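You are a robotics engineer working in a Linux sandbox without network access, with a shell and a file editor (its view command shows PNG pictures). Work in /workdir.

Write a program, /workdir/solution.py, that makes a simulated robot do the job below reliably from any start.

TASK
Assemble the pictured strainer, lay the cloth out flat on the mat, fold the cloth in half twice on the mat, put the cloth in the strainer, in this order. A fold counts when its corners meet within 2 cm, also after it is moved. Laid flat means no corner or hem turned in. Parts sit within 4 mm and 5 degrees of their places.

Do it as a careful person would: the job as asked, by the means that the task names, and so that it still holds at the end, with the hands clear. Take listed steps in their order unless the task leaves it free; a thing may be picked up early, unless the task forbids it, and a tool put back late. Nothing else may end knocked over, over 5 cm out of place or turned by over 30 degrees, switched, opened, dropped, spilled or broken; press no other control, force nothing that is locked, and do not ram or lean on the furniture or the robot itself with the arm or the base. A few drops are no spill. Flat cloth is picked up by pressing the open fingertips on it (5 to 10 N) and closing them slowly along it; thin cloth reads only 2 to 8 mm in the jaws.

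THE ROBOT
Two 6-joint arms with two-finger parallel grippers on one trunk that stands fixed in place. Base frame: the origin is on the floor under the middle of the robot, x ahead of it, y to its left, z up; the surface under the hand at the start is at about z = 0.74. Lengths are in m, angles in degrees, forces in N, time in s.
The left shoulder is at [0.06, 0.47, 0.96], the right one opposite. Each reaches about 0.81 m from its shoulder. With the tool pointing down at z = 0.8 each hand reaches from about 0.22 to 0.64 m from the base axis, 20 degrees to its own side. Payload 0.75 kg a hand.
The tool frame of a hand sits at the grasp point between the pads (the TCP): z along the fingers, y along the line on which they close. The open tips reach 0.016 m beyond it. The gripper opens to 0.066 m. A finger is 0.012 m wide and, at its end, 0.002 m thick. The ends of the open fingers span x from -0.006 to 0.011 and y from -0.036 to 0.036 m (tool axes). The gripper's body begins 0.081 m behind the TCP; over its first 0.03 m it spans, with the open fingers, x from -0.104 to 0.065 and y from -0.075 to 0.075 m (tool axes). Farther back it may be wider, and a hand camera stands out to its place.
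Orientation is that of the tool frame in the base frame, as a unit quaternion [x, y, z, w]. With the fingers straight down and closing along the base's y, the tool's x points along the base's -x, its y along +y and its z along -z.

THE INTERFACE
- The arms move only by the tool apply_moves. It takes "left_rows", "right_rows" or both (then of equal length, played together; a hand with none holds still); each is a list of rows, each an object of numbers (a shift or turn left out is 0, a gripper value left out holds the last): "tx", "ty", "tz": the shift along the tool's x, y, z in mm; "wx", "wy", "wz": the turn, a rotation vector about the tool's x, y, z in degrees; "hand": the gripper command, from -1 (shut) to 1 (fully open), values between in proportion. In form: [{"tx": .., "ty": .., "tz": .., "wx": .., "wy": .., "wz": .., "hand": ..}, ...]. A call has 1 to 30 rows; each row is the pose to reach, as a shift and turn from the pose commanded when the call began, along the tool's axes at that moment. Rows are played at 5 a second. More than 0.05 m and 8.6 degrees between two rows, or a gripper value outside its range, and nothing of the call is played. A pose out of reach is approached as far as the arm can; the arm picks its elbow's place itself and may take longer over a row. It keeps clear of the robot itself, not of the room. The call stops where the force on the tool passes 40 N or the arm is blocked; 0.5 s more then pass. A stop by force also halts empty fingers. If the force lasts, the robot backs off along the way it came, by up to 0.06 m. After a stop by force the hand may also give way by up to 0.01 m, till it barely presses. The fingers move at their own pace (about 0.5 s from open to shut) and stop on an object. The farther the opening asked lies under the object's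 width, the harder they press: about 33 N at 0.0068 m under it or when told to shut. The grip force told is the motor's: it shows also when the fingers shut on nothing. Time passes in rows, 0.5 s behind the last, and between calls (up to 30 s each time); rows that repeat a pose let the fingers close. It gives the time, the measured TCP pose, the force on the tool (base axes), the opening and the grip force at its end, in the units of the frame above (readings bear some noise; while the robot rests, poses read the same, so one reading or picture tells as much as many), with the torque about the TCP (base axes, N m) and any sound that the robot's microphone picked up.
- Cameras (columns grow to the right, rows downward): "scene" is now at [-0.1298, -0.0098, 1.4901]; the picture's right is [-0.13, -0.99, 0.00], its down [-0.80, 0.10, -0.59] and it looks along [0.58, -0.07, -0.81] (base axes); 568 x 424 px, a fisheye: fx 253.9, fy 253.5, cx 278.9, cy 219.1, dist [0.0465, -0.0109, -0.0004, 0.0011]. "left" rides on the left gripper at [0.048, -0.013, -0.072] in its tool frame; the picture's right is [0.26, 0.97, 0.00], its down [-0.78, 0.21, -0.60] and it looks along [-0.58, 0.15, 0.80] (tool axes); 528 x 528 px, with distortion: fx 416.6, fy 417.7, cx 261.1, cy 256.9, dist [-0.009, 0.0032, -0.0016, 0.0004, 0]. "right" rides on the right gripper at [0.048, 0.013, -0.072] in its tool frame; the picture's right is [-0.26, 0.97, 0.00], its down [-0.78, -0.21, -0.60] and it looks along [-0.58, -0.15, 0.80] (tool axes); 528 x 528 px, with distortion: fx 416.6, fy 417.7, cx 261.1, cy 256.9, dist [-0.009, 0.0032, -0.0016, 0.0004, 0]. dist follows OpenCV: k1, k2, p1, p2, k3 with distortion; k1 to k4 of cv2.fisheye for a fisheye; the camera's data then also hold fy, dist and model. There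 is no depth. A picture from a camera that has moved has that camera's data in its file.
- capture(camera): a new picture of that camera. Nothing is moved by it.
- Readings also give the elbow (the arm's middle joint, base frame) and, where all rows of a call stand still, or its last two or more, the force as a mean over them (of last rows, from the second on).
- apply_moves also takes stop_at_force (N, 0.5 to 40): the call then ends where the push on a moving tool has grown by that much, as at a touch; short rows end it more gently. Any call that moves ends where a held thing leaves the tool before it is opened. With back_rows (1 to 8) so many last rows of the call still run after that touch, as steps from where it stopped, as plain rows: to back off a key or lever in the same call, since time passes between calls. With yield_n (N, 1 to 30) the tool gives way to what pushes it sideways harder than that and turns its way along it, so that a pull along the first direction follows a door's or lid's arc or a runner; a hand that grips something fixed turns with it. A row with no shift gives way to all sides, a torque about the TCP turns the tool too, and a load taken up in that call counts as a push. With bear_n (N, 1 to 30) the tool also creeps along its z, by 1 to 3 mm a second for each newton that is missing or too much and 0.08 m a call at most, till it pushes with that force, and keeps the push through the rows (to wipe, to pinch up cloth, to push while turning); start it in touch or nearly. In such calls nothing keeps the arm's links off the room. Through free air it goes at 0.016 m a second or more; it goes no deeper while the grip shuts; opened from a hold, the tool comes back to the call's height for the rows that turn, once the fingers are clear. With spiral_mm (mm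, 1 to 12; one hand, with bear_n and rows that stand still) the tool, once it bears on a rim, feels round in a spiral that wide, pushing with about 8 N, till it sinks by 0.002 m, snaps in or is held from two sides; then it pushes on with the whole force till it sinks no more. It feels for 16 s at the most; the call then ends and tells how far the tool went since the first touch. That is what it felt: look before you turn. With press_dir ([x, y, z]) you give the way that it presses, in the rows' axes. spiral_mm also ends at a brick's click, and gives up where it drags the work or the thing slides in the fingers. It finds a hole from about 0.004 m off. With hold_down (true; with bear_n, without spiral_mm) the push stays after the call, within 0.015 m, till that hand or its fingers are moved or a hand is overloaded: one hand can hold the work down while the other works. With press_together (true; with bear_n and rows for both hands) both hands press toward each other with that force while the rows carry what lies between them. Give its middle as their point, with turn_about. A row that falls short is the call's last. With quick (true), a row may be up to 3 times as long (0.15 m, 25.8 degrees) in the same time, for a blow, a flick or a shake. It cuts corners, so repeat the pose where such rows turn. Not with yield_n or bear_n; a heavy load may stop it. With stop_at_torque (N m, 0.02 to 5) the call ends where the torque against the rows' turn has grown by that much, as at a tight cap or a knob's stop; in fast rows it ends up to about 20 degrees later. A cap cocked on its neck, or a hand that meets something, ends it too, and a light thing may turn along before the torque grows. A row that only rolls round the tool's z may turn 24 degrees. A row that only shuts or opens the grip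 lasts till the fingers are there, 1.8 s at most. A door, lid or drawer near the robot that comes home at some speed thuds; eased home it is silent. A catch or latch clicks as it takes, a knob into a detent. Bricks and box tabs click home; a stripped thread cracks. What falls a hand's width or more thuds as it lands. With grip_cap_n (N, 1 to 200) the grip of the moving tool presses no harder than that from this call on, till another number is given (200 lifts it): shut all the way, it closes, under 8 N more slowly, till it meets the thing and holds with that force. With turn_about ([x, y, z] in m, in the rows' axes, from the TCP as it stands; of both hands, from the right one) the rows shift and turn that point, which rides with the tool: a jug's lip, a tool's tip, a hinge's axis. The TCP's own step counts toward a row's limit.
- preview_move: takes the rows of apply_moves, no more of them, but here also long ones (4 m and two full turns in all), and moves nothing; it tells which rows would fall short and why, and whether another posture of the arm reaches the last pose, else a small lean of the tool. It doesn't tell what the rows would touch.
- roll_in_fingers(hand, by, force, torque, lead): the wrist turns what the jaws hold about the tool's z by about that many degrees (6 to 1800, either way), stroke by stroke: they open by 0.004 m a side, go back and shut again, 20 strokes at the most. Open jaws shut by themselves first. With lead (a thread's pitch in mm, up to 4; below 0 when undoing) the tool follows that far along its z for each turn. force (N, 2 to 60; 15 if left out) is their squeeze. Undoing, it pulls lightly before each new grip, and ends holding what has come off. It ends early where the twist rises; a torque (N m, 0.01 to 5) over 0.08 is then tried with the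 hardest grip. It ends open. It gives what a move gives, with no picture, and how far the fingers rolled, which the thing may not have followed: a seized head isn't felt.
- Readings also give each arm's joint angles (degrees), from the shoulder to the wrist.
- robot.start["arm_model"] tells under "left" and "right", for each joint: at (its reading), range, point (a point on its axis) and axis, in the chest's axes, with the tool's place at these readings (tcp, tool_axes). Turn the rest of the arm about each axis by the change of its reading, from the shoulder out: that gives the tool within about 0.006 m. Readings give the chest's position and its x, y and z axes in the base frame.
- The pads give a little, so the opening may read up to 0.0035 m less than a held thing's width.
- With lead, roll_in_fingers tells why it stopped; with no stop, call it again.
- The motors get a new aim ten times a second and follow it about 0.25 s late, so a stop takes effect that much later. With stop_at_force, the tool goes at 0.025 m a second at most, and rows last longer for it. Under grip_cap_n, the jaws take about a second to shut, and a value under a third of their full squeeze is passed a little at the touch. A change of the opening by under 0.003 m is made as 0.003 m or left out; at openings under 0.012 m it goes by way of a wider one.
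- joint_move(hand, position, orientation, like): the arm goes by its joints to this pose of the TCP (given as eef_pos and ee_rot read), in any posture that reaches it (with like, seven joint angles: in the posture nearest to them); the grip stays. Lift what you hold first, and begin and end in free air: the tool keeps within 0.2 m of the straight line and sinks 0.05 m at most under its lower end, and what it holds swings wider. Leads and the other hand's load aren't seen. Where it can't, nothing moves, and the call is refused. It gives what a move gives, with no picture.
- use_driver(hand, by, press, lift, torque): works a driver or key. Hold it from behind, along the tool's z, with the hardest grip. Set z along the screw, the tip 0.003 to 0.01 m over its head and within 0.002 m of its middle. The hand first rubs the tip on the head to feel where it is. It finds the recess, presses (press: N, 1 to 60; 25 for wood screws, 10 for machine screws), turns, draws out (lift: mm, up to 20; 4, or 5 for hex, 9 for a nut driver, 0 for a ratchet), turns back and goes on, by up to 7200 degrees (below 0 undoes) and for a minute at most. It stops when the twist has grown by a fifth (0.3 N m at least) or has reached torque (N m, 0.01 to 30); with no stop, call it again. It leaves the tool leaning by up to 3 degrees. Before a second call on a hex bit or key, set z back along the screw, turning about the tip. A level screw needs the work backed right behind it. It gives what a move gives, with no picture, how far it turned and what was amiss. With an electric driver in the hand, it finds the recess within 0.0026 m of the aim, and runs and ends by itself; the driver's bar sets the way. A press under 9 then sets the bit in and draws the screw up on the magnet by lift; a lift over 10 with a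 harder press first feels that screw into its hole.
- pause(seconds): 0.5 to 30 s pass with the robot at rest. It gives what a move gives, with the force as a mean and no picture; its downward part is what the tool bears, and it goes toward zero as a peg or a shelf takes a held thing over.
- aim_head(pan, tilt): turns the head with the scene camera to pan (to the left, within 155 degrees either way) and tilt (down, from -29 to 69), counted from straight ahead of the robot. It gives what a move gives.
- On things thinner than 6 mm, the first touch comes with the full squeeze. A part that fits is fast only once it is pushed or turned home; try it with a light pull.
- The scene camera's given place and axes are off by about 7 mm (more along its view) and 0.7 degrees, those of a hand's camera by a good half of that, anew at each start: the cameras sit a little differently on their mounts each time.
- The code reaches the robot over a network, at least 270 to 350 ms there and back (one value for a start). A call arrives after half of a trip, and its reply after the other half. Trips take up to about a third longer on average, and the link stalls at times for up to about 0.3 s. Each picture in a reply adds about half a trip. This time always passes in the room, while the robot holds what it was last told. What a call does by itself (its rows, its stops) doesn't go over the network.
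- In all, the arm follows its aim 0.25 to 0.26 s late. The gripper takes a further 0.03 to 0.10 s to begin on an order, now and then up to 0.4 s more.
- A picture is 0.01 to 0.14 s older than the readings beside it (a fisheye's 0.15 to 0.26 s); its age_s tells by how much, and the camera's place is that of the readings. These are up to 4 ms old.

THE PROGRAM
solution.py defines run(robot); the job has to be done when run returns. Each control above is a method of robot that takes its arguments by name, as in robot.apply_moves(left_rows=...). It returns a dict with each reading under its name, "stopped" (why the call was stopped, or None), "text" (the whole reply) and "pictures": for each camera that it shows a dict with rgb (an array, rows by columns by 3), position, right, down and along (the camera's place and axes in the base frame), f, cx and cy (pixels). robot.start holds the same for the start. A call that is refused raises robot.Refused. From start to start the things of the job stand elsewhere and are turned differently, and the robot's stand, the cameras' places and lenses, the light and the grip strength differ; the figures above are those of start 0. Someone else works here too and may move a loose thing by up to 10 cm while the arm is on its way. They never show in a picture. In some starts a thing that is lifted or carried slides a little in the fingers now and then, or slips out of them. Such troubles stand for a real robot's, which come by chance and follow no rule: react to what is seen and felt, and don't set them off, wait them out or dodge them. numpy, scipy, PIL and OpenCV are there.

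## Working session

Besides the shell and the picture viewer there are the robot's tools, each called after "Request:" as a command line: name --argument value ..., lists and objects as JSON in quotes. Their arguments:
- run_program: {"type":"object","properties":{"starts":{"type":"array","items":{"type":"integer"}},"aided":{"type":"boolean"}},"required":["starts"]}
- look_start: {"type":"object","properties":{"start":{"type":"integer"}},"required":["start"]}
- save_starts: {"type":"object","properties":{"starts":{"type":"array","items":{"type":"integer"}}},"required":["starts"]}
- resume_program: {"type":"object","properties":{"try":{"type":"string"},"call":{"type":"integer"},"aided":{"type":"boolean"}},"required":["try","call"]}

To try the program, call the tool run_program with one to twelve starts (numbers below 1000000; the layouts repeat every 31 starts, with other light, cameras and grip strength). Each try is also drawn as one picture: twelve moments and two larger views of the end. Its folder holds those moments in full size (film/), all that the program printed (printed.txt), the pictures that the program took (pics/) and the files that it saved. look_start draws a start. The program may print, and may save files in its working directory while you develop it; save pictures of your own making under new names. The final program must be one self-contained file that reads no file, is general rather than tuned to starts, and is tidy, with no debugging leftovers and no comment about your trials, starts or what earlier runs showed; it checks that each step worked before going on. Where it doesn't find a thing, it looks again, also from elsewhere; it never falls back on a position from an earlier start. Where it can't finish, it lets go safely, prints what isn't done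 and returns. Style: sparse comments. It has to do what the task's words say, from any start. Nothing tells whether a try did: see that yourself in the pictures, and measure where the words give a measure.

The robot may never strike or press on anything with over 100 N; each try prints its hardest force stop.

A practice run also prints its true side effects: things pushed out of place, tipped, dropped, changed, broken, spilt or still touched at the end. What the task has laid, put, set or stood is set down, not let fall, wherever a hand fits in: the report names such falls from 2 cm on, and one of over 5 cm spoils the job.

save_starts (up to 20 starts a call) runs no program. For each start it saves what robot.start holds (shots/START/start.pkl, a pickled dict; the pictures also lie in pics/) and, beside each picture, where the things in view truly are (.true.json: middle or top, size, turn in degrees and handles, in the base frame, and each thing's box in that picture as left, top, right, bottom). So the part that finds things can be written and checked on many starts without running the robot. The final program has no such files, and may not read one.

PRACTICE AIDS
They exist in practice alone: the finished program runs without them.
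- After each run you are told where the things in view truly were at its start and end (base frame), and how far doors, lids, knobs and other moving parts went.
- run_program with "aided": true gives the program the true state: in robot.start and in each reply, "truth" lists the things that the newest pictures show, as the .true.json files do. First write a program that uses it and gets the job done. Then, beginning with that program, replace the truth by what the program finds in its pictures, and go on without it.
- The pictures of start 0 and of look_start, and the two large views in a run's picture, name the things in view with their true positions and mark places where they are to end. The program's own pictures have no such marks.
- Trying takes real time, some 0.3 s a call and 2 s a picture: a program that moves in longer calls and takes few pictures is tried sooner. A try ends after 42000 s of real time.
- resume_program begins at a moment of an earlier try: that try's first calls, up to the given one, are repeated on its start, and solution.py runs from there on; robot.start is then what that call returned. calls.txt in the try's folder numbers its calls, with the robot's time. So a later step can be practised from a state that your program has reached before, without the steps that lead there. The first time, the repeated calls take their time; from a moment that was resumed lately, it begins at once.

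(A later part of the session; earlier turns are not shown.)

```bash
cd /workdir && cat src/75_steps.py
```

```text
# ---------------------------------------------------------------- spreading, folding and stowing the cloth

VARIANT = dict(hem=0, hem_release='low', near=1, margin=0.002, two_opening=0.044, hem_opening=0.04, touch=0.005, two_release='sweep', bias=0.001, stow='tip', stow_opening=0.055, spring=0.007, way=-135)  # DBG
RELEASES = dict(leave=(0, dict(opening=0.04, sweep=0.0)), sweep=(30, dict(opening=0.016, sweep=0.028, lift=0.005)), wide=(0, dict(opening=0.06)), plain=(0, dict(opening=0.03)), back=(-25, dict(opening=0.03)), ahead=(30, dict(opening=0.03)), low=(0, dict(opening=0.04, lift=-0.007)))  # DBG
# Where the fingertips meet, along the hem and inward from a corner, and their opening (mm).
STYLES = [(14, 11, 32), (14, 16, 40)]
PLEAT = 0.015
AWAY = toward(0)


def landing(end, way, length, drag=0.04):
    """A way for the fingertips that lays hanging cloth down so that it trails behind them."""
    s = np.linspace(0, 1, 8)[:, None]
    path = end - way * (length + drag) * (1 - s) + UP * (length - 0.004) * (1 - 0.25 * s - 0.75 * s ** 2.5)
    return [path[0] + UP * 0.03, *path]


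def part(routes, first, end=None):
    return {arm: route[first:end] for arm, route in routes.items()}


class Laundry(Handling):
    def __init__(self, rig, mat, sieve):
        super().__init__(rig, mat, sieve)
        # The flat cloth's place: on the mat, and as far as it allows in both arms' reach.
        self.place = self.middle + [-0.025, np.clip(-0.4 * self.middle[1], -0.025, 0.01), 0]
        # For the second fold both hands take the strip by that end which lies nearer to the robot's middle.
        self.side = 1 if self.middle[1] > -0.02 else -1
        self.slant = -self.side * 30 * (self.side * self.middle[1] < 0.03)
        self.strip = self.middle + ([-0.04, self.side * 0.018, 0] if self.slant else
                                    [-0.075, np.clip(self.side * 0.1 - self.middle[1], -0.025, 0.028), 0])

    def on_mat(self, points, margin=0.0):
        return square_distance(self.mat, points).max() < MAT_HALF - margin

    def over_edge(self, end, length, low):
        """A landing that draws the hanging cloth up over the table's near edge, which unrolls its hem."""
        marks = (0.02, length + 0.04), (-0.08, length + 0.025), (-0.08, low), (0.01, low)
        return [at([self.middle[0] - MAT_HALF + x, end[1]], TABLE + z) for x, z in marks] + [end]

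    def lay(self, routes, way, style, turns=None):
        """Follow the routes down to the mat and let go there."""
        lean, options = RELEASES[style]
        if not self.carry(routes, turns, step=0.018, lean=np.cross(-way, UP) * lean):
            return False
        dbg_cloth('laid', self, DBG.get('pairs')); dbg([(arm.name, int(norm(upright(arm.tool())[0])), mm(tips(arm.tool()) - routes[arm][-1])) for arm in routes], dbg_widths(self))  # DBG
        self.release(way * ('sweep' in options), **options)
        return True

    # ------------------------------------------------------------ spreading

    def take_corner(self, sight, skip):
        """Pinch a corner of the outline, with the left hand if it gets there. Returns the arm that holds it."""
        corners = sight.corners[skip:] + sight.corners[:skip]
        for arm, corner in itertools.product(self.rig.arms, corners):
            pinches = {arm: Pinch(corner.place + corner.inward * 0.015, heading(corner.inward) + 90, 0.042, slack=45)}
            cost, poses = self.choose(pinches)
            if cost < 8:
                dbg('CORNER', arm.name, corner.place, corner.doubt, 'off', dbg_off(self, corner.place), cost)  # DBG
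                return arm if self.pinch(pinches, poses, tries=2) else None
        raise Failed('no corner of the cloth is in reach')

    def hang(self, arm, point, roll):
        """Lift the held cloth clear of the table and bring it to point, with the wrist at that angle."""
        T = arm.tool(arm.goal)
        here, inward = tips(T), unit(at(point - tips(T), 0))
        swing = arm.bearing(point) + roll - arm.bearing(here) - wrap(heading(-upright(T)[1][:, 0]) - arm.bearing(here))
        self.rig.park(self.rig.other(arm))
        return self.carry({arm: [here + inward * 0.03 + UP * 0.11, at(here + inward * 0.11, 1.09), point]}, {arm: np.array([0, 0.6, 1]) * swing})

    def second_pinches(self, sight, held):
        """Costs and pinches for the right hand: on a corner next to the held one, or on a hem by the farthest."""
        farthest = norm(sight.outline - held).max()
        for corner in sight.corners:
            distance = norm(corner.place - held)
            if distance > max(farthest - 0.015, SIDE):
                for hem in sight.legs(corner):
                    length = min(norm(hem - corner.place), 0.11)
                    spot = corner.place + unit(hem - corner.place) * max(length - 0.02, 0.02)
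                    inward = sight.inward(spot, 0.015)
                    yield (corner.doubt + abs(corner.angle - 90) / 30 + 3 - 30 * length,
                           Pinch(spot + inward * 0.011, heading(inward), 0.032, slack=30, creep=0.006))
            elif distance > 0.19:
                yield 2 * corner.doubt - 1, self.corner_pinch(corner, unit(held - corner.place))[0]

    def trail(self):
        """The left hand draws the hanging cloth down along the mat. Returns the right hand's pinch on it."""
        rig, start = self.rig, np.array([0.42, min(self.middle[1], -0.01), 1.13])
        end = at(start + [0, 0.36, 0], MAT_TOP + 0.02)
        for roll, limit in ((-30, 4), (60, 5), (15, np.inf)):
            if not self.hang(rig.left, start, roll):
                return None
            rig.rest(1)
            if not self.carry({rig.left: [start + [0, 0.02, -0.04], end]}, step=0.02):
                return None
            sight = self.look(end - [0.02, 0.26, 0], 0.17)
            dbg_cloth('kite', self)  # DBG
            for cost, pinch in sorted(self.second_pinches(sight, end), key=lambda option: option[0]) if sight.found else []:
                dbg('tip', cost, pinch.spot[:2], 'off', dbg_off(self, pinch.spot), norm(pinch.spot - end))  # DBG
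                poses = cost < limit and self.choose({rig.right: pinch})[1]
                if poses:
                    return {rig.right: pinch}, poses
                if cost > limit:
                    break
        return None

    def open_out(self, sight, skip):
        """Hang the cloth from a corner, take it with the other hand as well, and lay it out."""
        rig, arm = self.rig, self.take_corner(sight, skip)
        if arm is rig.right:
            if self.hang(arm, np.array([0.36, self.middle[1] - 0.06, 1.1]), 0):
                self.carry({arm: [at([0.34, 0.13], MAT_TOP + 0.02)]}, step=0.02)
            return False
        second = arm and self.trail()
        if not second or not self.pinch(*second, tries=2):
            return False
        points = self.held_at()
        width = norm(points[rig.left] - points[rig.right]) - 0.01
        return self.through({arm: p + UP * 0.05 for arm, p in points.items()}) and self.lay_out(self.stretch(width), 0.02, False, 'sweep')

    def line(self, middle, width):
        return {arm: middle + [0, arm.side * width / 2, 0] for arm in self.rig.arms}

    def through(self, *stages, step=0.025):
        return self.carry({arm: [stage[arm] for stage in stages] for arm in stages[0]}, step=step)

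    def stretch(self, width):
        """Part the hands over the mat till the cloth just holds them back; returns how far apart they are then, or None if it is lost."""
        rig, high, lags = self.rig, at([0.45, self.place[1] + 0.015], 1.01), []
        for wanted in np.arange(width - 0.012, 0.4, 0.012):
            if not self.through(self.line(high, wanted), step=0.025):
                return None
            width = tips(rig.left.tool())[1] - tips(rig.right.tool())[1]
            dbg('stretching', wanted, width, dbg_widths(self))  # DBG
            lags.append(wanted - width)
            if len(lags) > 2 and lags[-1] > min(np.min(lags[1:]), 0.003) + 0.0045:
                break
        dbg('stretched', 0.0, width, dbg_widths(self)); dbg_cloth('taut', self)  # DBG
        return width - 0.002

    def laying_path(self, width, gathered, away):
        length = min(SIDE - gathered, SIDE ** 2 / (width + 0.025))
        end = self.place + [0, max(0, self.middle[1] - 0.145 + width / 2 - self.place[1]), 0.008]
        ahead = AWAY * (SIDE / 2 - gathered)
        return self.over_edge(end + ahead, SIDE - gathered, SIDE - gathered - 0.035) if away else landing(end - ahead, -AWAY, length)

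    def lay_out(self, width, gathered, away, style):
        """Lay the cloth that hangs between the hands down, away from the robot or toward it."""
        if width is None:
            return False
        first, *path = [self.line(p, width) for p in self.laying_path(width, gathered, away)]
        if not self.through(first):
            return False
        self.rig.rest(0.8)
        dbg_cloth('curtain', self); dbg(dbg_widths(self))  # DBG
        return self.lay({arm: [stage[arm] for stage in path] for arm in self.rig.arms}, AWAY if away else -AWAY, style)

    @staticmethod
    def corner_pinch(corner, along, straight=False):
        """A pinch across that hem of the corner which runs most nearly along the given way; also the hem's direction."""
        inset, depth, opening = np.array(STYLES[VARIANT['hem']]) / 1000
        side = np.sign(np.cross(along, corner.inward)[2]) or 1
        hem = along if straight else spin(-45 * side) @ corner.inward
        inward = spin(90 * side) @ hem
        return Pinch(corner.place + hem * inset + inward * depth, heading(inward), opening, slack=45, creep=0.006), hem

    def pair_job(self, sight, a, b):
        """Pinches at the corners a (left hand) and b, and the way from there to the mat."""
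        rig, along, straight = self.rig, unit(b.place - a.place), sight.off_hem(a, b) < 0.04
        inset, depth, opening = np.array(STYLES[VARIANT['hem']]) / 1000
        (left, left_hem), (right, right_hem) = self.corner_pinch(a, along, straight), self.corner_pinch(b, -along, straight)
        pinches, middle, apart = {rig.left: left, rig.right: right}, (left.spot + right.spot) / 2, left.spot - right.spot
        swing, width = wrap(90 - heading(apart)), np.clip(norm(b.place - a.place), 0.262, 0.272) - 2 * inset + 0.003
        inward = unit(sight.points.mean(0) - middle)
        near = (spin(swing) @ inward)[0] > 0
        away = not near or VARIANT['near']
        path = self.laying_path(width, depth + opening / 2, away)
        lifts = [middle + inward * 0.01 + UP * 0.04, at(middle + inward * 0.04, 0.87), at(middle * 0.6 + path[0] * 0.4, 0.96),
                 at(middle * 0.3 + path[0] * 0.7, 1.02)]
        shares = np.array([0, 0, 0.5] + [1] * (len(path) + 1))
        slack = max(min(norm(apart), width) - 0.017, 0.15)
        widths = [norm(apart) - 0.004] + [slack] * 3 + [width] * len(path)
        routes = {arm: [p + spin(swing * s) @ unit(apart) * arm.side * w / 2 for p, s, w in zip(lifts + path, shares, widths)] for arm in rig.arms}
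        turns = {arm: (swing + wrap(heading(-apart) - heading(hem))) * shares for arm, hem in zip(rig.arms, (left_hem, -right_hem))}
        cost, poses = self.choose(pinches, routes, turns)
        return cost + abs(swing) / 60 + 3 * near, pinches, poses, routes, turns, width if straight else None, slack, away, near

    def lay_by_corners(self, sight, pairs):
        """Lift the cloth by two corners and lay it on the mat."""
        best = np.inf,
        for doubt, a, b in pairs:
            for pair in ((a, b), (b, a)):
                if doubt + 1 < best[0] and pair[0].place[1] > pair[1].place[1] - 0.08:
                    job = self.pair_job(sight, *pair)
                    dbg('hem', doubt, job[0], [dbg_off(self, c.place) for c in pair], [dbg_ids(self, c.place)[0] for c in pair], job[5] is not None)  # DBG
                    best = min(best, (doubt + job[0] / 3,) + job[1:], key=lambda b: b[0])
        if best[0] == np.inf:
            raise Failed('no two corners of the cloth are in reach')
        _, pinches, poses, routes, turns, width, slack, away, near = best
        dbg('chosen', 'near' if near else 'far', 'away' if away else 'toward')  # DBG
        if not (self.pinch(pinches, poses) and self.carry(part(routes, 0, 1)) and self.carry(part(routes, 1, 4), part(turns, 1, 4))):
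            return False
        _, depth, opening = np.array(STYLES[VARIANT['hem']]) / 1000
        return self.lay_out(width or self.stretch(slack + 0.01), depth + opening / 2, away, 'plain' if near else VARIANT['hem_release'])

    def lies_flat(self, sight):
        if sight.area < 0.93:
            return False
        corners, sides, stray = sight.rectangle()
        dbg('flat?', sight.area, mm(sides[:3]), mm(sides[3:]), stray, [dbg_off(self, p) for p in corners], corners.mean(0) - self.place, heading(corners[3] + corners[2] - corners[0] - corners[1]))  # DBG
        return sides.min() > 0.256 and stray < 0.012 and self.on_mat(corners, -0.008)

    def spread(self, sight=None):
        """Lay the cloth flat on the mat; returns the sight of it."""
        pair_tries = misses = 0
        for _ in range(14):
            sight = sight or self.find()
            DBG['pairs'] = None; dbg_cloth('STATE', self); dbg_time()  # DBG
            if self.lies_flat(sight) and False or dbg_flat(self):
                return sight
            pairs = [pair for pair in sight.pairs() if pair[0] < (9 if sight.area > 0.7 else 7)][:3]
            by_pair = pairs and sight.area > 0.33 and abs(sight.middle[1]) < 0.25 and pair_tries < (6 if sight.area > 0.7 else 2)
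            try:
                if by_pair:
                    pair_tries += 1
                    VARIANT.update(hem=(pair_tries - 1) // 2 % 2); dbg('HEM', VARIANT['hem'], VARIANT['hem_release'])  # DBG
                    done = self.lay_by_corners(sight, pairs)
                else:
                    pair_tries = 0
                    done = self.open_out(sight, misses % 3)
                    misses = 0 if done else misses + 1
            except Failed as trouble:
                dbg('TROUBLE', trouble)  # DBG
                pair_tries, done = 6 if by_pair else 0, False
            dbg('STEP', 'hem' if by_pair else 'corner', done, dbg_widths(self))  # DBG
            if self.rig.holding:
                self.put_down()
            sight = self.find(self.place if done else sight.middle)
        raise Failed('the cloth could not be laid flat')

    # ------------------------------------------------------------ folding

    def hang_job(self, pinches, path, way, swing=0.0):
        """Cost, poses, routes and turns for lifting the pinched cloth and laying it along the path, turned by swing."""
        middle = np.mean([pinch.spot for pinch in pinches.values()], 0)
        lifts = [middle + UP * 0.04, *np.linspace(at(middle, path[0][2]), path[0], 4)]
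        swings = np.broadcast_to(swing, len(path))
        swings = np.r_[np.array([0, 0, 1 / 3, 2 / 3]) * swings[0], swings]
        routes = {arm: [p + spin(s) @ (pinch.spot - middle) for p, s in zip(lifts + path[1:], swings)] for arm, pinch in pinches.items()}
        turns = dict.fromkeys(pinches, swings)
        cost, poses = self.choose(pinches, routes, turns)
        return cost + abs(swings[-1]) / 90, pinches, poses, routes, turns, way

    def fold(self, job, release, **firmness):
        cost, pinches, poses, routes, turns, way = job
        if cost == np.inf:
            raise Failed('the hands do not reach across the cloth')
        dbg('fold plan', cost, [(arm.name, p.spot[:2], int(turns[arm][-1])) for arm, p in pinches.items()], heading(way))  # DBG
        crease = np.mean([p.spot for p in pinches.values()], 0); DBG['pairs'] = dbg_pairs(self, crease, list(pinches.values())[0].closing)  # DBG
        if not self.pinch(pinches, poses, **firmness):
            return False
        dbg_cloth('gathered', self, DBG['pairs'])  # DBG
        if not (self.carry(part(routes, 0, 2), step=0.018) and self.carry(part(routes, 2, 5), part(turns, 2, 5), step=0.018)):
            return False
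        self.rig.rest(0.8)
        dbg_cloth('lifted', self, DBG['pairs']); dbg(dbg_widths(self), [tips(arm.tool()) for arm in pinches]); self.rig.look()  # DBG
        return self.lay(part(routes, 5), way, release, {arm: t[5:] - t[4] for arm, t in turns.items()})

    def halve(self, pinches, length, release):
        """Lift the cloth by a pleat in each hand, so that both halves hang, and lay it down with the fold away from the robot."""
        along = pinches[self.rig.left].spot - pinches[self.rig.right].spot
        way = toward(self.slant)
        end = self.folded + way * (SIDE / 4 - PLEAT) + UP * 0.009
        middle = end - way * 0.07 + UP * 0.034
        path = self.over_edge(middle, SIDE / 2 - PLEAT, length) + [end]
        swings = wrap(90 - heading(along)) + self.slant * np.array([0, 0, 0, 0, 1, 1])
        return self.fold(self.hang_job(pinches, path, way, swings), release)

    def fold_once(self, sight):
        """The upper half is left a little shorter, so that the second fold can be lifted by the lower layer."""
        quad = sight.rectangle()[0]
        ends = (quad[0] + quad[3]) / 2, (quad[1] + quad[2]) / 2
        along = unit(ends[0] - ends[1])
        self.folded = self.strip
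        return self.halve({arm: Pinch(end - along * arm.side * 0.025 + spin(90) @ along * VARIANT['margin'], heading(along) + 90, 0.04)
                           for arm, end in zip(self.rig.arms, ends)}, 0.085, 'sweep')

    def fold_again(self, sight):
        quad = sight.quad()
        self.folded = at([self.strip[0], max(0.01, self.middle[1] - 0.08)], MAT_TOP)
        hem, crease = (quad[0] + quad[1]) / 2, (quad[2] + quad[3]) / 2
        across = unit(crease - hem)
        bias = spin(90 * self.side) @ across * VARIANT['bias']
        pinches = [Pinch(crease - across * 0.017 + bias, heading(across) + 90, VARIANT['two_opening']),
                   Pinch(hem + across * VARIANT['touch'] + bias, heading(across) + 90, VARIANT['hem_opening'], edge=1)]
        return self.halve(dict(zip(self.rig.arms, pinches[::self.side])), 0.075, VARIANT['two_release'])

    def square_up(self, sight, corners):
        """Press the corners of a diagonal down, and stretch it if it is the shorter one."""
        quad = sight.quad()
        lengths = norm(quad[:2] - quad[2:])
        near, far = sight.rectangle()[0][[corners, corners + 2]]
        short = (lengths[1 - corners] - lengths[corners]) / 2
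        pull, outward = short + VARIANT['spring'] if short > 0.003 else 0, unit(near - far)
        dbg('diagonal', corners, short, pull)  # DBG
        strokes = [Pinch(near + outward * (pull - 0.016), heading(outward), 0, pull, slack=90, press=4),
                   Pinch(far + outward * 0.016, heading(-outward), 0, slack=90, press=5)]
        return self.smooth(dict(zip(self.rig.arms, strokes[::-1] if corners else strokes)), 0.008)

    def pat(self, sight):
        """Press the stack of corners down."""
        quad = sight.quad()
        corner = quad[1 if self.side > 0 else 0]
        outward = unit(corner - quad.mean(0))
        return self.smooth({self.rig.right: Pinch(corner - outward * 0.022, heading(outward), 0, slack=90, press=5)}, 0.012)

    # ------------------------------------------------------------ stowing

    def stow(self, sight, place, corner):
        """Take the folded cloth by its closed corner, and lay it into the sieve."""
        quad, way, opening = sight.quad(), toward(VARIANT['way']), VARIANT['stow_opening']
        outward = unit(quad[corner] - quad.mean(0))
        reach = 0.095
        if VARIANT['stow'] == 'mid':  # DBG
            outward = unit((quad[corner] + quad[VARIANT['other']]) / 2 - quad.mean(0)); reach = 0.067  # DBG
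        edge = quad.mean(0) + outward * ((sight.outline - quad.mean(0)) @ outward).max()
        inset = opening - 0.01
        pinch = Pinch(edge - outward * inset, heading(-outward), opening, slide=opening / 2, scoop=6)
        first, *path = landing(place + way * (reach - inset) + UP * 0.009, way, 2 * reach - inset)
        dbg('stow', place)  # DBG
        arm = self.rig.left if outward[1] > 0 and place[2] < 0.76 else self.rig.right
        job = self.hang_job({arm: pinch}, [first + UP * 0.025] + path, way, wrap(heading(way) - heading(outward)))
        return self.fold(job, 'leave', least=0.003)
```

```bash
cd /workdir && cat src/20_arm.py && cat dry6.py
```

```text
# ---------------------------------------------------------------- arms

JOINTS = [0, 1, 3, 4, 5, 6]
FULL_OPEN = 0.066
TIP = 0.016
# The soft joints: spring rates, sag per N m of gravity torque and half the friction band.
STIFFNESS = np.array([43.0, 265.0, 227.0, 10.4, 37.0, 10.4])
SAG = np.radians([0.0, 0.19, 0.22, 1.6, 0.6, 0.0])
BAND = np.radians([0.22, 0.58, 0.35, 0.08, 0.05, 0.2])
# Spread of the unknown errors: the arm's base pose, the joints' zeros and the camera's mount.
ERROR_SPREAD = np.r_[[0.005] * 3, [0.01] * 3, [0.015] * 3, [0.05] * 3, [0.003] * 3, [0.005] * 3]
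SAFE_HEIGHT = 0.87
TRUNK = [(0.171, 0.6, 0.85), (0.15, 0.19, 0.97)]
FOREARM_RADIUS = 0.03
HAND = Shape([[(-8, -22, -30), (8, 22, 0)], [(-18, -46, -81), (18, 46, -30)], [(-35, -76, -102), (35, 76, -76)],
              [(-122, -25, -150), (0, 25, -100)], [(30, -27, -100), (65, 27, -66)], [(-35, -35, -230), (35, 35, -100)]],
             None, spacing=15)
HAND_CORNERS = np.array([corner for box in HAND.boxes for corner in itertools.product(*box.T)])


def tips(T):
    return apply(T, [0, 0, TIP])


def hand_gap(A, B):
    return min(HAND.distance(A, apply(B, HAND.points)), HAND.distance(B, apply(A, HAND.points)))


def arm_gap(joints):
    """The least distance between the two arms' hands and forearms at these joint angles."""
    hands = [arm.tool(q) for arm, q in joints.items()]
    forearms = [np.linspace(*arm.chain(q)[1][[2, 4]], 20) for arm, q in joints.items()]
    return min(hand_gap(*hands), *(HAND.distance(T, line) - FOREARM_RADIUS for T, line in zip(hands, forearms[::-1])))


class Arm:
    """Kinematics, calibration and command state of one arm. Joint angles are as the motors read them."""

    def __init__(self, name, start):
        model = start['arm_model'][name]
        chest = np.array(start['chest position'])
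        self.name = name
        self.side = 1 if name == 'left' else -1
        self.home = np.radians(model['at'])[JOINTS]
        self.limits = np.radians(model['range'])[JOINTS]
        self.points = np.array(model['point'])[JOINTS] + chest
        self.axes = unit(np.array(model['axis'])[JOINTS])
        self.tcp = pose(np.array(model['tcp']) + chest, orthonormal(np.array(model['tool_axes']).T))
        self.shoulder = self.points[1]
        camera = View(start['pictures'][name], 1)
        self.given_mount, self.lens = inverse(self.tcp) @ camera.given, (camera.f, camera.c)
        self.set_errors(np.zeros(18))
        self.q = self.goal = self.aim = self.home.copy()
        self.lost = True
        self.way = np.zeros(6)
        self.bias = np.zeros(6)
        self.width = start[name + '_width']
        self.balance = np.ones(3)
        self.fingers = None

    def set_errors(self, errors):
        self.base = nudged(pose(self.shoulder), errors[:6]) @ pose(-self.shoulder)
        self.zeros = errors[6:12]
        self.mount = nudged(self.given_mount, errors[12:])

    def chain(self, q):
        R, t = np.eye(3), np.zeros(3)
        points, axes = np.empty((6, 3)), np.empty((6, 3))
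        for i in range(6):
            points[i], axes[i] = R @ self.points[i] + t, R @ self.axes[i]
            Q = turn(axes[i] * (q[i] - self.home[i]))
            R, t = Q @ R, Q @ (t - points[i]) + points[i]
        return pose(t, R) @ self.tcp, points, axes

    def jacobian(self, q):
        T, points, axes = self.chain(q)
        return T, np.r_[np.cross(axes, T[:3, 3] - points).T, axes.T]

    def solve(self, target, q):
        """Joint angles that put the nominal chain at the target, or None."""
        for _ in range(30):
            T, J = self.jacobian(q)
            error = difference(target, T)
            if np.abs(error).max() < 2e-5:
                return q
            step = np.linalg.solve(J.T @ J + 1e-6 * np.eye(6), J.T @ error)
            q = q + step * min(1, 0.6 / np.abs(step).max())
        return None

    def tool(self, q=None):
        """Where the tool truly is."""
        return self.base @ self.chain((self.q if q is None else q) + self.zeros)[0]

    def reach(self, T, near=None, margin=3.0):
        """Joint angles for a true tool pose, elbow up and clear of the trunk, limits and singularities, or None."""
        target = inverse(self.base) @ T
        wrist = apply(target, [0, 0, -norm(self.points[4] - self.tcp[:3, 3])])
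        if (np.abs(wrist) < [0.18, 0.25, 1.09]).all():
            return None
        wrist = wrist - self.shoulder
        if norm(wrist) > norm(self.points[2] - self.shoulder) + norm(self.points[4] - self.points[2]):
            return None
        if near is None:
            q = np.radians([heading(wrist) * self.axes[0, 2], 20, 95, 0, 50, 0])
            seed, _, axes = self.chain(q)
            q[5] = difference(target, seed)[3:] @ axes[5]
        else:
            q = near + self.zeros
        q = self.solve(target, q)
        if q is None:
            return None
        q = wrap(q, 2 * np.pi) - self.zeros
        low = np.maximum(self.limits[:, 0], np.radians([-180, -180, 22, -130, 8, -180]))
        high = np.minimum(self.limits[:, 1], np.radians([180, 180, 165, 130, 180, 180]))
        if not np.all((q > low + np.radians(margin)) & (q < high - np.radians(margin))):
            return None
        hand = np.abs(apply(self.chain(q)[0], HAND_CORNERS))
        return None if any((hand < np.add(box, 0.001 * margin)).all(1).any() for box in TRUNK) else q

    def command(self, q, force):
        """The joint command that brings the arm to q against gravity and friction, and pushes with force."""
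        T, points, axes = self.chain(q)
        masses = [((points[1] + points[2]) / 2, 0.8, 1), ((points[2] + points[4]) / 2, 0.7, 2),
                  (points[4] + 0.09 * T[:3, 2], 0.6, 5)]
        gravity = sum((np.cross(p - points, -9.8 * m * UP) * axes).sum(1) * (np.arange(6) <= last)
                      for p, m, last in masses)
        torque = np.cross(axes, T[:3, 3] - points) @ force
        return q - SAG * gravity + BAND * self.way + self.bias + torque / STIFFNESS

    def read(self, reply):
        q = np.radians(reply[self.name + '_joint angles'])[JOINTS]
        T, J = self.jacobian(q)
        error = np.array(reply[self.name + '_eef_pos']) - T[:3, 3]
        self.q = q + J[:3].T @ np.linalg.solve(J[:3] @ J[:3].T + 0.01 * np.eye(3), error)
        self.width = reply[self.name + '_width']
        self.grip_force = reply[self.name + '_grasp_force']

    def bearing(self, p):
        return heading(np.asarray(p)[:2] - self.shoulder[:2])

    def drawn_in(self, T, distance):
        return shifted(T, -toward(self.bearing(T[:3, 3])) * distance)

    def leaned_out(self, R, p, degrees):
        return turn(np.cross(toward(self.bearing(p)), UP) * np.radians(degrees)) @ R

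    def viewpoint(self, target, R, distance, pixel_row=-0.2):
        """The tool pose from which the hand camera sees the target, a little off the fingers' side of the picture."""
        ray = R @ self.mount[:3, :3] @ unit([0, pixel_row, 1])
        return pose(target - ray * distance - R @ self.mount[:3, 3], R)


class Rig:
    """The robot: both arms, in true poses, and the cameras."""

    def __init__(self, robot):
        self.robot = robot
        self.left, self.right = self.arms = Arm('left', robot.start), Arm('right', robot.start)
        self.scene_error = np.zeros(6)
        self.scene_balance = np.ones(3)
        self.stopped = None
        self.holding = []

    def other(self, arm):
        return self.right if arm is self.left else self.left

    def take(self, reply):
        for arm in self.arms:
            arm.read(reply)
        self.stopped = reply['stopped'] or next((line for line in reply['text'].splitlines() if 'out of reach' in line), None)

    def look(self, arm=None):
        """A picture of the arm's hand camera, or of the scene camera."""
        name = arm.name if arm else 'scene'
        picture = self.robot.capture(camera=name)['pictures'][name]
        if arm is None:
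            view = View(picture, self.scene_balance)
            view.T = nudged(view.given, self.scene_error)
        else:
            view = View(picture, arm.balance, arm.fingers)
            q = arm.solve(view.given @ inverse(arm.given_mount), arm.q)
            view.q = arm.q = arm.q if q is None else q
            view.T = arm.tool() @ arm.mount
        view.arm = arm
        dbg_view(view)  # DBG
        return view

    def rise(self, arm, height, width=None):
        """Straight up, drawing in toward the shoulder if the arm would not reach."""
        T = arm.tool(arm.goal)
        for inward in np.arange(0, 0.2, 0.01):
            goal = arm.drawn_in(shifted(T, UP * height), inward)
            if arm.reach(goal, arm.goal) is not None:
                return self.move(arm, goal, step=0.025, width=width)

    def look_at(self, arm, target, yaw, lean, distance, pixel_row=-0.1):
        """A picture of the target from the reachable pose nearest to the wanted one."""
        for extra in (0, 4, 8, 12, 16, 20, 24, 28, 32, 36, 40, 45, 50, -8, -16, -24):
            R = arm.leaned_out(tool_down(yaw, lean), target, extra)
            T = arm.viewpoint(target, R, distance + 0.002 * max(extra, 0), pixel_row)
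            if T[2, 3] > SAFE_HEIGHT and arm.reach(T, margin=4) is not None and self.way({arm: T}):
                self.go({arm: T})
                return [self.look(arm)]
        return []

    def rest(self, seconds):
        self.take(self.robot.pause(seconds=seconds))

    def sync(self, arm, q):
        """Go to q by a joint move, after which the commanded pose is known."""
        arm.way, arm.bias = np.sign(q - arm.q), np.zeros(6)
        aim = arm.command(q, np.zeros(3))
        T = arm.chain(aim)[0]
        with contextlib.suppress(self.robot.Refused):
            self.take(self.robot.joint_move(hand=arm.name, position=T[:3, 3].tolist(),
                                            orientation=Rotation.from_matrix(T[:3, :3]).as_quat().tolist(),
                                            like=np.insert(np.degrees(aim), 2, 0.0).tolist()))
            arm.goal, arm.aim, arm.lost = q, aim, False

    def play(self, paths, widths=None, forces=None, **options):
        """Follow joint paths of equal length. Widths and forces may be given per arm, as one value or one per row."""
        count = len(next(iter(paths.values())))
        aims, grips = {}, {}
        for arm, path in paths.items():
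            push = np.broadcast_to((forces or {}).get(arm, np.zeros(3)), (count, 3))
            aims[arm] = [arm.aim]
            for before, q, force in zip([arm.goal] + list(path), path, push):
                arm.way = np.where(np.abs(q - before) > np.radians(0.03), np.sign(q - before), arm.way)
                aims[arm].append(arm.command(q, force))
            if (widths or {}).get(arm) is not None:
                grips[arm] = np.broadcast_to(widths[arm], count)
            arm.goal = path[-1]
        rows = []
        for i in range(count):
            steps = [difference(arm.chain(a[i + 1])[0], arm.chain(a[i])[0]) for arm, a in aims.items()]
            parts = int(max(max(norm(s[:3]) / 0.048, np.degrees(norm(s[3:])) / 8.3) for s in steps)) + 1
            rows += [(i, {arm: a[i] + (a[i + 1] - a[i]) * k / parts for arm, a in aims.items()})
                     for k in range(1, parts + 1)]
        for first in range(0, len(rows), 30):
            batch = rows[first:first + 30]
            call = {arm.name + '_rows': [self.row(arm, row[arm], grips[arm][i] if arm in grips else None)
                                         for i, row in batch] for arm in paths}
            self.take(self.robot.apply_moves(**call, **options))
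            for arm in paths:
                arm.aim = batch[-1][1][arm]
            dbg_play(self, paths, forces, first + 30 >= len(rows))  # DBG
            if self.stopped:
                for arm in paths:
                    arm.goal, arm.lost, arm.bias = arm.q, True, np.zeros(6)
                    arm.aim = arm.command(arm.q, np.zeros(3))
                return False
        return True

    @staticmethod
    def row(arm, aim, width):
        step = inverse(arm.chain(arm.aim)[0]) @ arm.chain(aim)[0]
        values = np.r_[step[:3, 3] * 1000, np.degrees(rotvec(step[:3, :3]))]
        row = dict(zip(('tx', 'ty', 'tz', 'wx', 'wy', 'wz'), values.tolist()))
        if width is not None:
            row['hand'] = float(np.clip(2 * width / FULL_OPEN - 1, -1, 1))
        return row

    @staticmethod
    def lines(routes, step, begin=None):
        """Joint paths along straight lines through each arm's poses, all arms passing them together."""
        paths = {arm: [begin[arm] if begin else arm.goal] for arm in routes}
        for leg in zip(*routes.values()):
            starts = [arm.tool(paths[arm][-1]) for arm in routes]
            moves = [difference(T, S) for T, S in zip(leg, starts)]
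            count = int(max(max(norm(m[:3]) / step, np.degrees(norm(m[3:])) / 7) for m in moves)) + 1
            for arm, S, m in zip(routes, starts, moves):
                for k in range(1, count + 1):
                    T = nudged(S, m * k / count)
                    detours = (D for d in np.arange(0, 0.08, 0.003) for D in (arm.drawn_in(T, d), shifted(T, [d / 2, 0, 0])))
                    q = next((q for q in (arm.reach(D, paths[arm][-1], margin=0) for D in detours) if q is not None), None)
                    if q is None or np.abs(q - paths[arm][-1]).max() > 1:
                        raise Failed(f'the {arm.name} arm does not reach its way')
                    paths[arm].append(q)
        return {arm: path[1:] for arm, path in paths.items()}

    def follow(self, routes, step=0.035, **options):
        for arm, route in routes.items():
            arm.bias = arm.bias * np.exp(-norm(route[-1][:3, 3] - arm.tool(arm.goal)[:3, 3]) / 0.1)
        return self.play(self.lines(routes, step), **options)

    def move(self, arm, *poses, step=0.035, width=None, force=np.zeros(3), **options):
        return self.follow({arm: poses}, step, widths={arm: width}, forces={arm: force}, **options)

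    def travel(self, goals, widths=None):
        """Free moves by the joints, for hands that are above the things on the table."""
        paths = {}
        for arm, T in goals.items():
            q = arm.reach(T, margin=0)
            if q is None:
                raise Failed(f'the {arm.name} arm does not reach its goal')
            if arm.lost:
                self.sync(arm, arm.q)
            paths[arm], arm.bias = q, np.zeros(6)
        count = 1
        for arm, q in paths.items():
            marks = [arm.tool(arm.goal + (q - arm.goal) * t) for t in np.linspace(0, 1, 9)]
            moves = np.array([difference(b, a) for a, b in zip(marks, marks[1:])])
            count = max(count, int(8 * max(norm(moves[:, :3]).max() / 0.044, np.degrees(norm(moves[:, 3:]).max()) / 7.8)) + 1)
        return self.play({arm: np.linspace(arm.goal, q, count + 1)[1:] for arm, q in paths.items()},
                         widths if isinstance(widths, dict) else dict.fromkeys(paths, widths))

    def way(self, goals):
        """Stages of free moves to the goals in which the arms keep apart, or None."""
        def apart(stages):
            joints = [{arm: arm.goal for arm in self.arms}]
            for stage in stages:
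                joints.append(joints[-1] | {arm: arm.reach(T, margin=0) for arm, T in stage.items()})
            return all(q is not None for qs in joints for q in qs.values()) and all(
                arm_gap({arm: a[arm] + (b[arm] - a[arm]) * t for arm in a}) > least
                for a, b in zip(joints, joints[1:]) for t in np.linspace(0.1, 1, 12))

        least = min(0.008, arm_gap({arm: arm.goal for arm in self.arms}))
        free = [arm for arm in self.arms if arm not in self.holding]
        back = {arm: shifted(arm.tool(arm.goal), [0, 0.09 * arm.side, 0.01]) for arm in free}
        short = {arm: shifted(T, [0, 0.09 * arm.side, 0.01]) for arm, T in goals.items()}
        parked = {arm: self.parked(arm) for arm in free}
        ways = [[goals], [short, goals], [back, goals], [back, short, goals], [parked, goals], [back, parked, goals],
                [parked, short, goals]]
        return next(filter(apart, ways), None)

    def go(self, goals, widths=FULL_OPEN):
        """Free moves at a safe height; a free arm makes room."""
        for _ in range(3):
            for arm in self.arms:
                if arm not in self.holding and tips(arm.tool())[2] < SAFE_HEIGHT - 0.025:
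                    self.rise(arm, SAFE_HEIGHT - tips(arm.tool(arm.goal))[2])
            way = self.way(goals)
            dbg('NO WAY') if not way else None  # DBG
            if way and all(self.travel(stage, widths) for stage in way):
                return
            for arm in set(self.arms) - set(self.holding):
                with contextlib.suppress(Failed):
                    self.move(arm, shifted(arm.tool(arm.goal), [0, 0.05 * arm.side, 0]))
        raise Failed('the hands are in each other\'s way')

    def settle(self, arms, tolerance=0.001, turn_tolerance=0.5, tries=4):
        """Correct what sag and friction have left between the arms and their goals."""
        for _ in range(tries):
            off = [arm for arm in arms if not self.arrived(arm, tolerance, turn_tolerance)]
            if not off:
                return True
            for arm in off:
                error = arm.goal - arm.q
                error[np.abs(error) < np.radians([0.05, 0.05, 0.05, 0.12, 0.08, 0.25])] = 0
                arm.way = np.where(error * arm.way > 0, arm.way, np.where(error == 0, arm.way, np.sign(error) * 0.9))
                arm.bias = arm.bias + 0.7 * np.clip(error, -0.04, 0.04)
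            self.play({arm: [arm.goal] for arm in off})
        return all(self.arrived(arm, tolerance, turn_tolerance) for arm in arms)

    @staticmethod
    def arrived(arm, tolerance, turn_tolerance):
        error = difference(arm.tool(arm.goal), arm.tool())
        return norm(error[:3]) < tolerance and np.degrees(norm(error[3:])) < turn_tolerance

    def grip(self, arms, width, force=np.zeros(3), **options):
        return self.play({arm: [arm.goal] for arm in arms}, {arm: width for arm in arms},
                         {arm: force for arm in arms}, **options)

    @staticmethod
    def parked(arm):
        return pose([0.34, 0.56 * arm.side, 0.98], tool_down(0))

    def park(self, *arms):
        away = [arm for arm in arms or self.arms if norm(difference(arm.tool(), self.parked(arm))) > 0.05 or arm.width < 0.06]
        if away:
            self.go({arm: self.parked(arm) for arm in away})

from dry3 import *
for my in (-0.05,0,0.05,0.1):
    w=setup(my); p=w.place; m.Sight=lambda *a,**k:None
    def var(f,**k):
        def g(): m.VARIANT.update(k); return f()
        return g
    one=lambda:(w.look(p),w.fold_once(made(rect(p,.135,.135,2))))[1]
    def two():
        c=m.at([w.edge+.016+.135,max(-.07,my-.075)+.0675],m.MAT_TOP); w.look(c,.17); return w.fold_again(made(rect(c,.136,.07,1)))
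    def stow(real,k):
        def f():
            c=m.at([.45,max(-.07,my-.075)+.0675],m.MAT_TOP)
            m.VARIANT['way']=-135 if real else 135; w.look(c,.14); return w.stow(made(rect(c,.069,.069,2)),w.sieve[:3,3]+m.UP*m.MESH_HEIGHT if real else m.at([.39,max(0,my-.08)],m.MAT_TOP),k)
        return f
    steps=dict(one0=var(one,turn=0),one1=var(one,turn=1),c0=var(two,clamp=0),c1=var(two,clamp=1))
    for k in ('across','pleat'):
        for c in (0,3): steps[f'stow_{k}{c}']=var(stow(True,c),stow=k); steps[f'mock_{k}{c}']=var(stow(False,c),stow=k)
    for name,f in steps.items():
        if sys.argv[1:] and name not in sys.argv[1:] and name.split('_')[0] not in sys.argv[1:]: continue
        rows[0]=0; worst.clear(); t=time.time(); m.dbg('=====',my,name)
        try: r=f()
        except m.Failed as e: r='FAILED '+str(e); m.dbg(traceback.format_exc()); w.rig.holding=[]
        if w.rig.holding: w.put_down()
        print(my,name,r,'rows',rows[0],'cpu %.1f'%(time.time()-t),{k:round(float(v),3) for k,v in worst.items()},flush=True)
```

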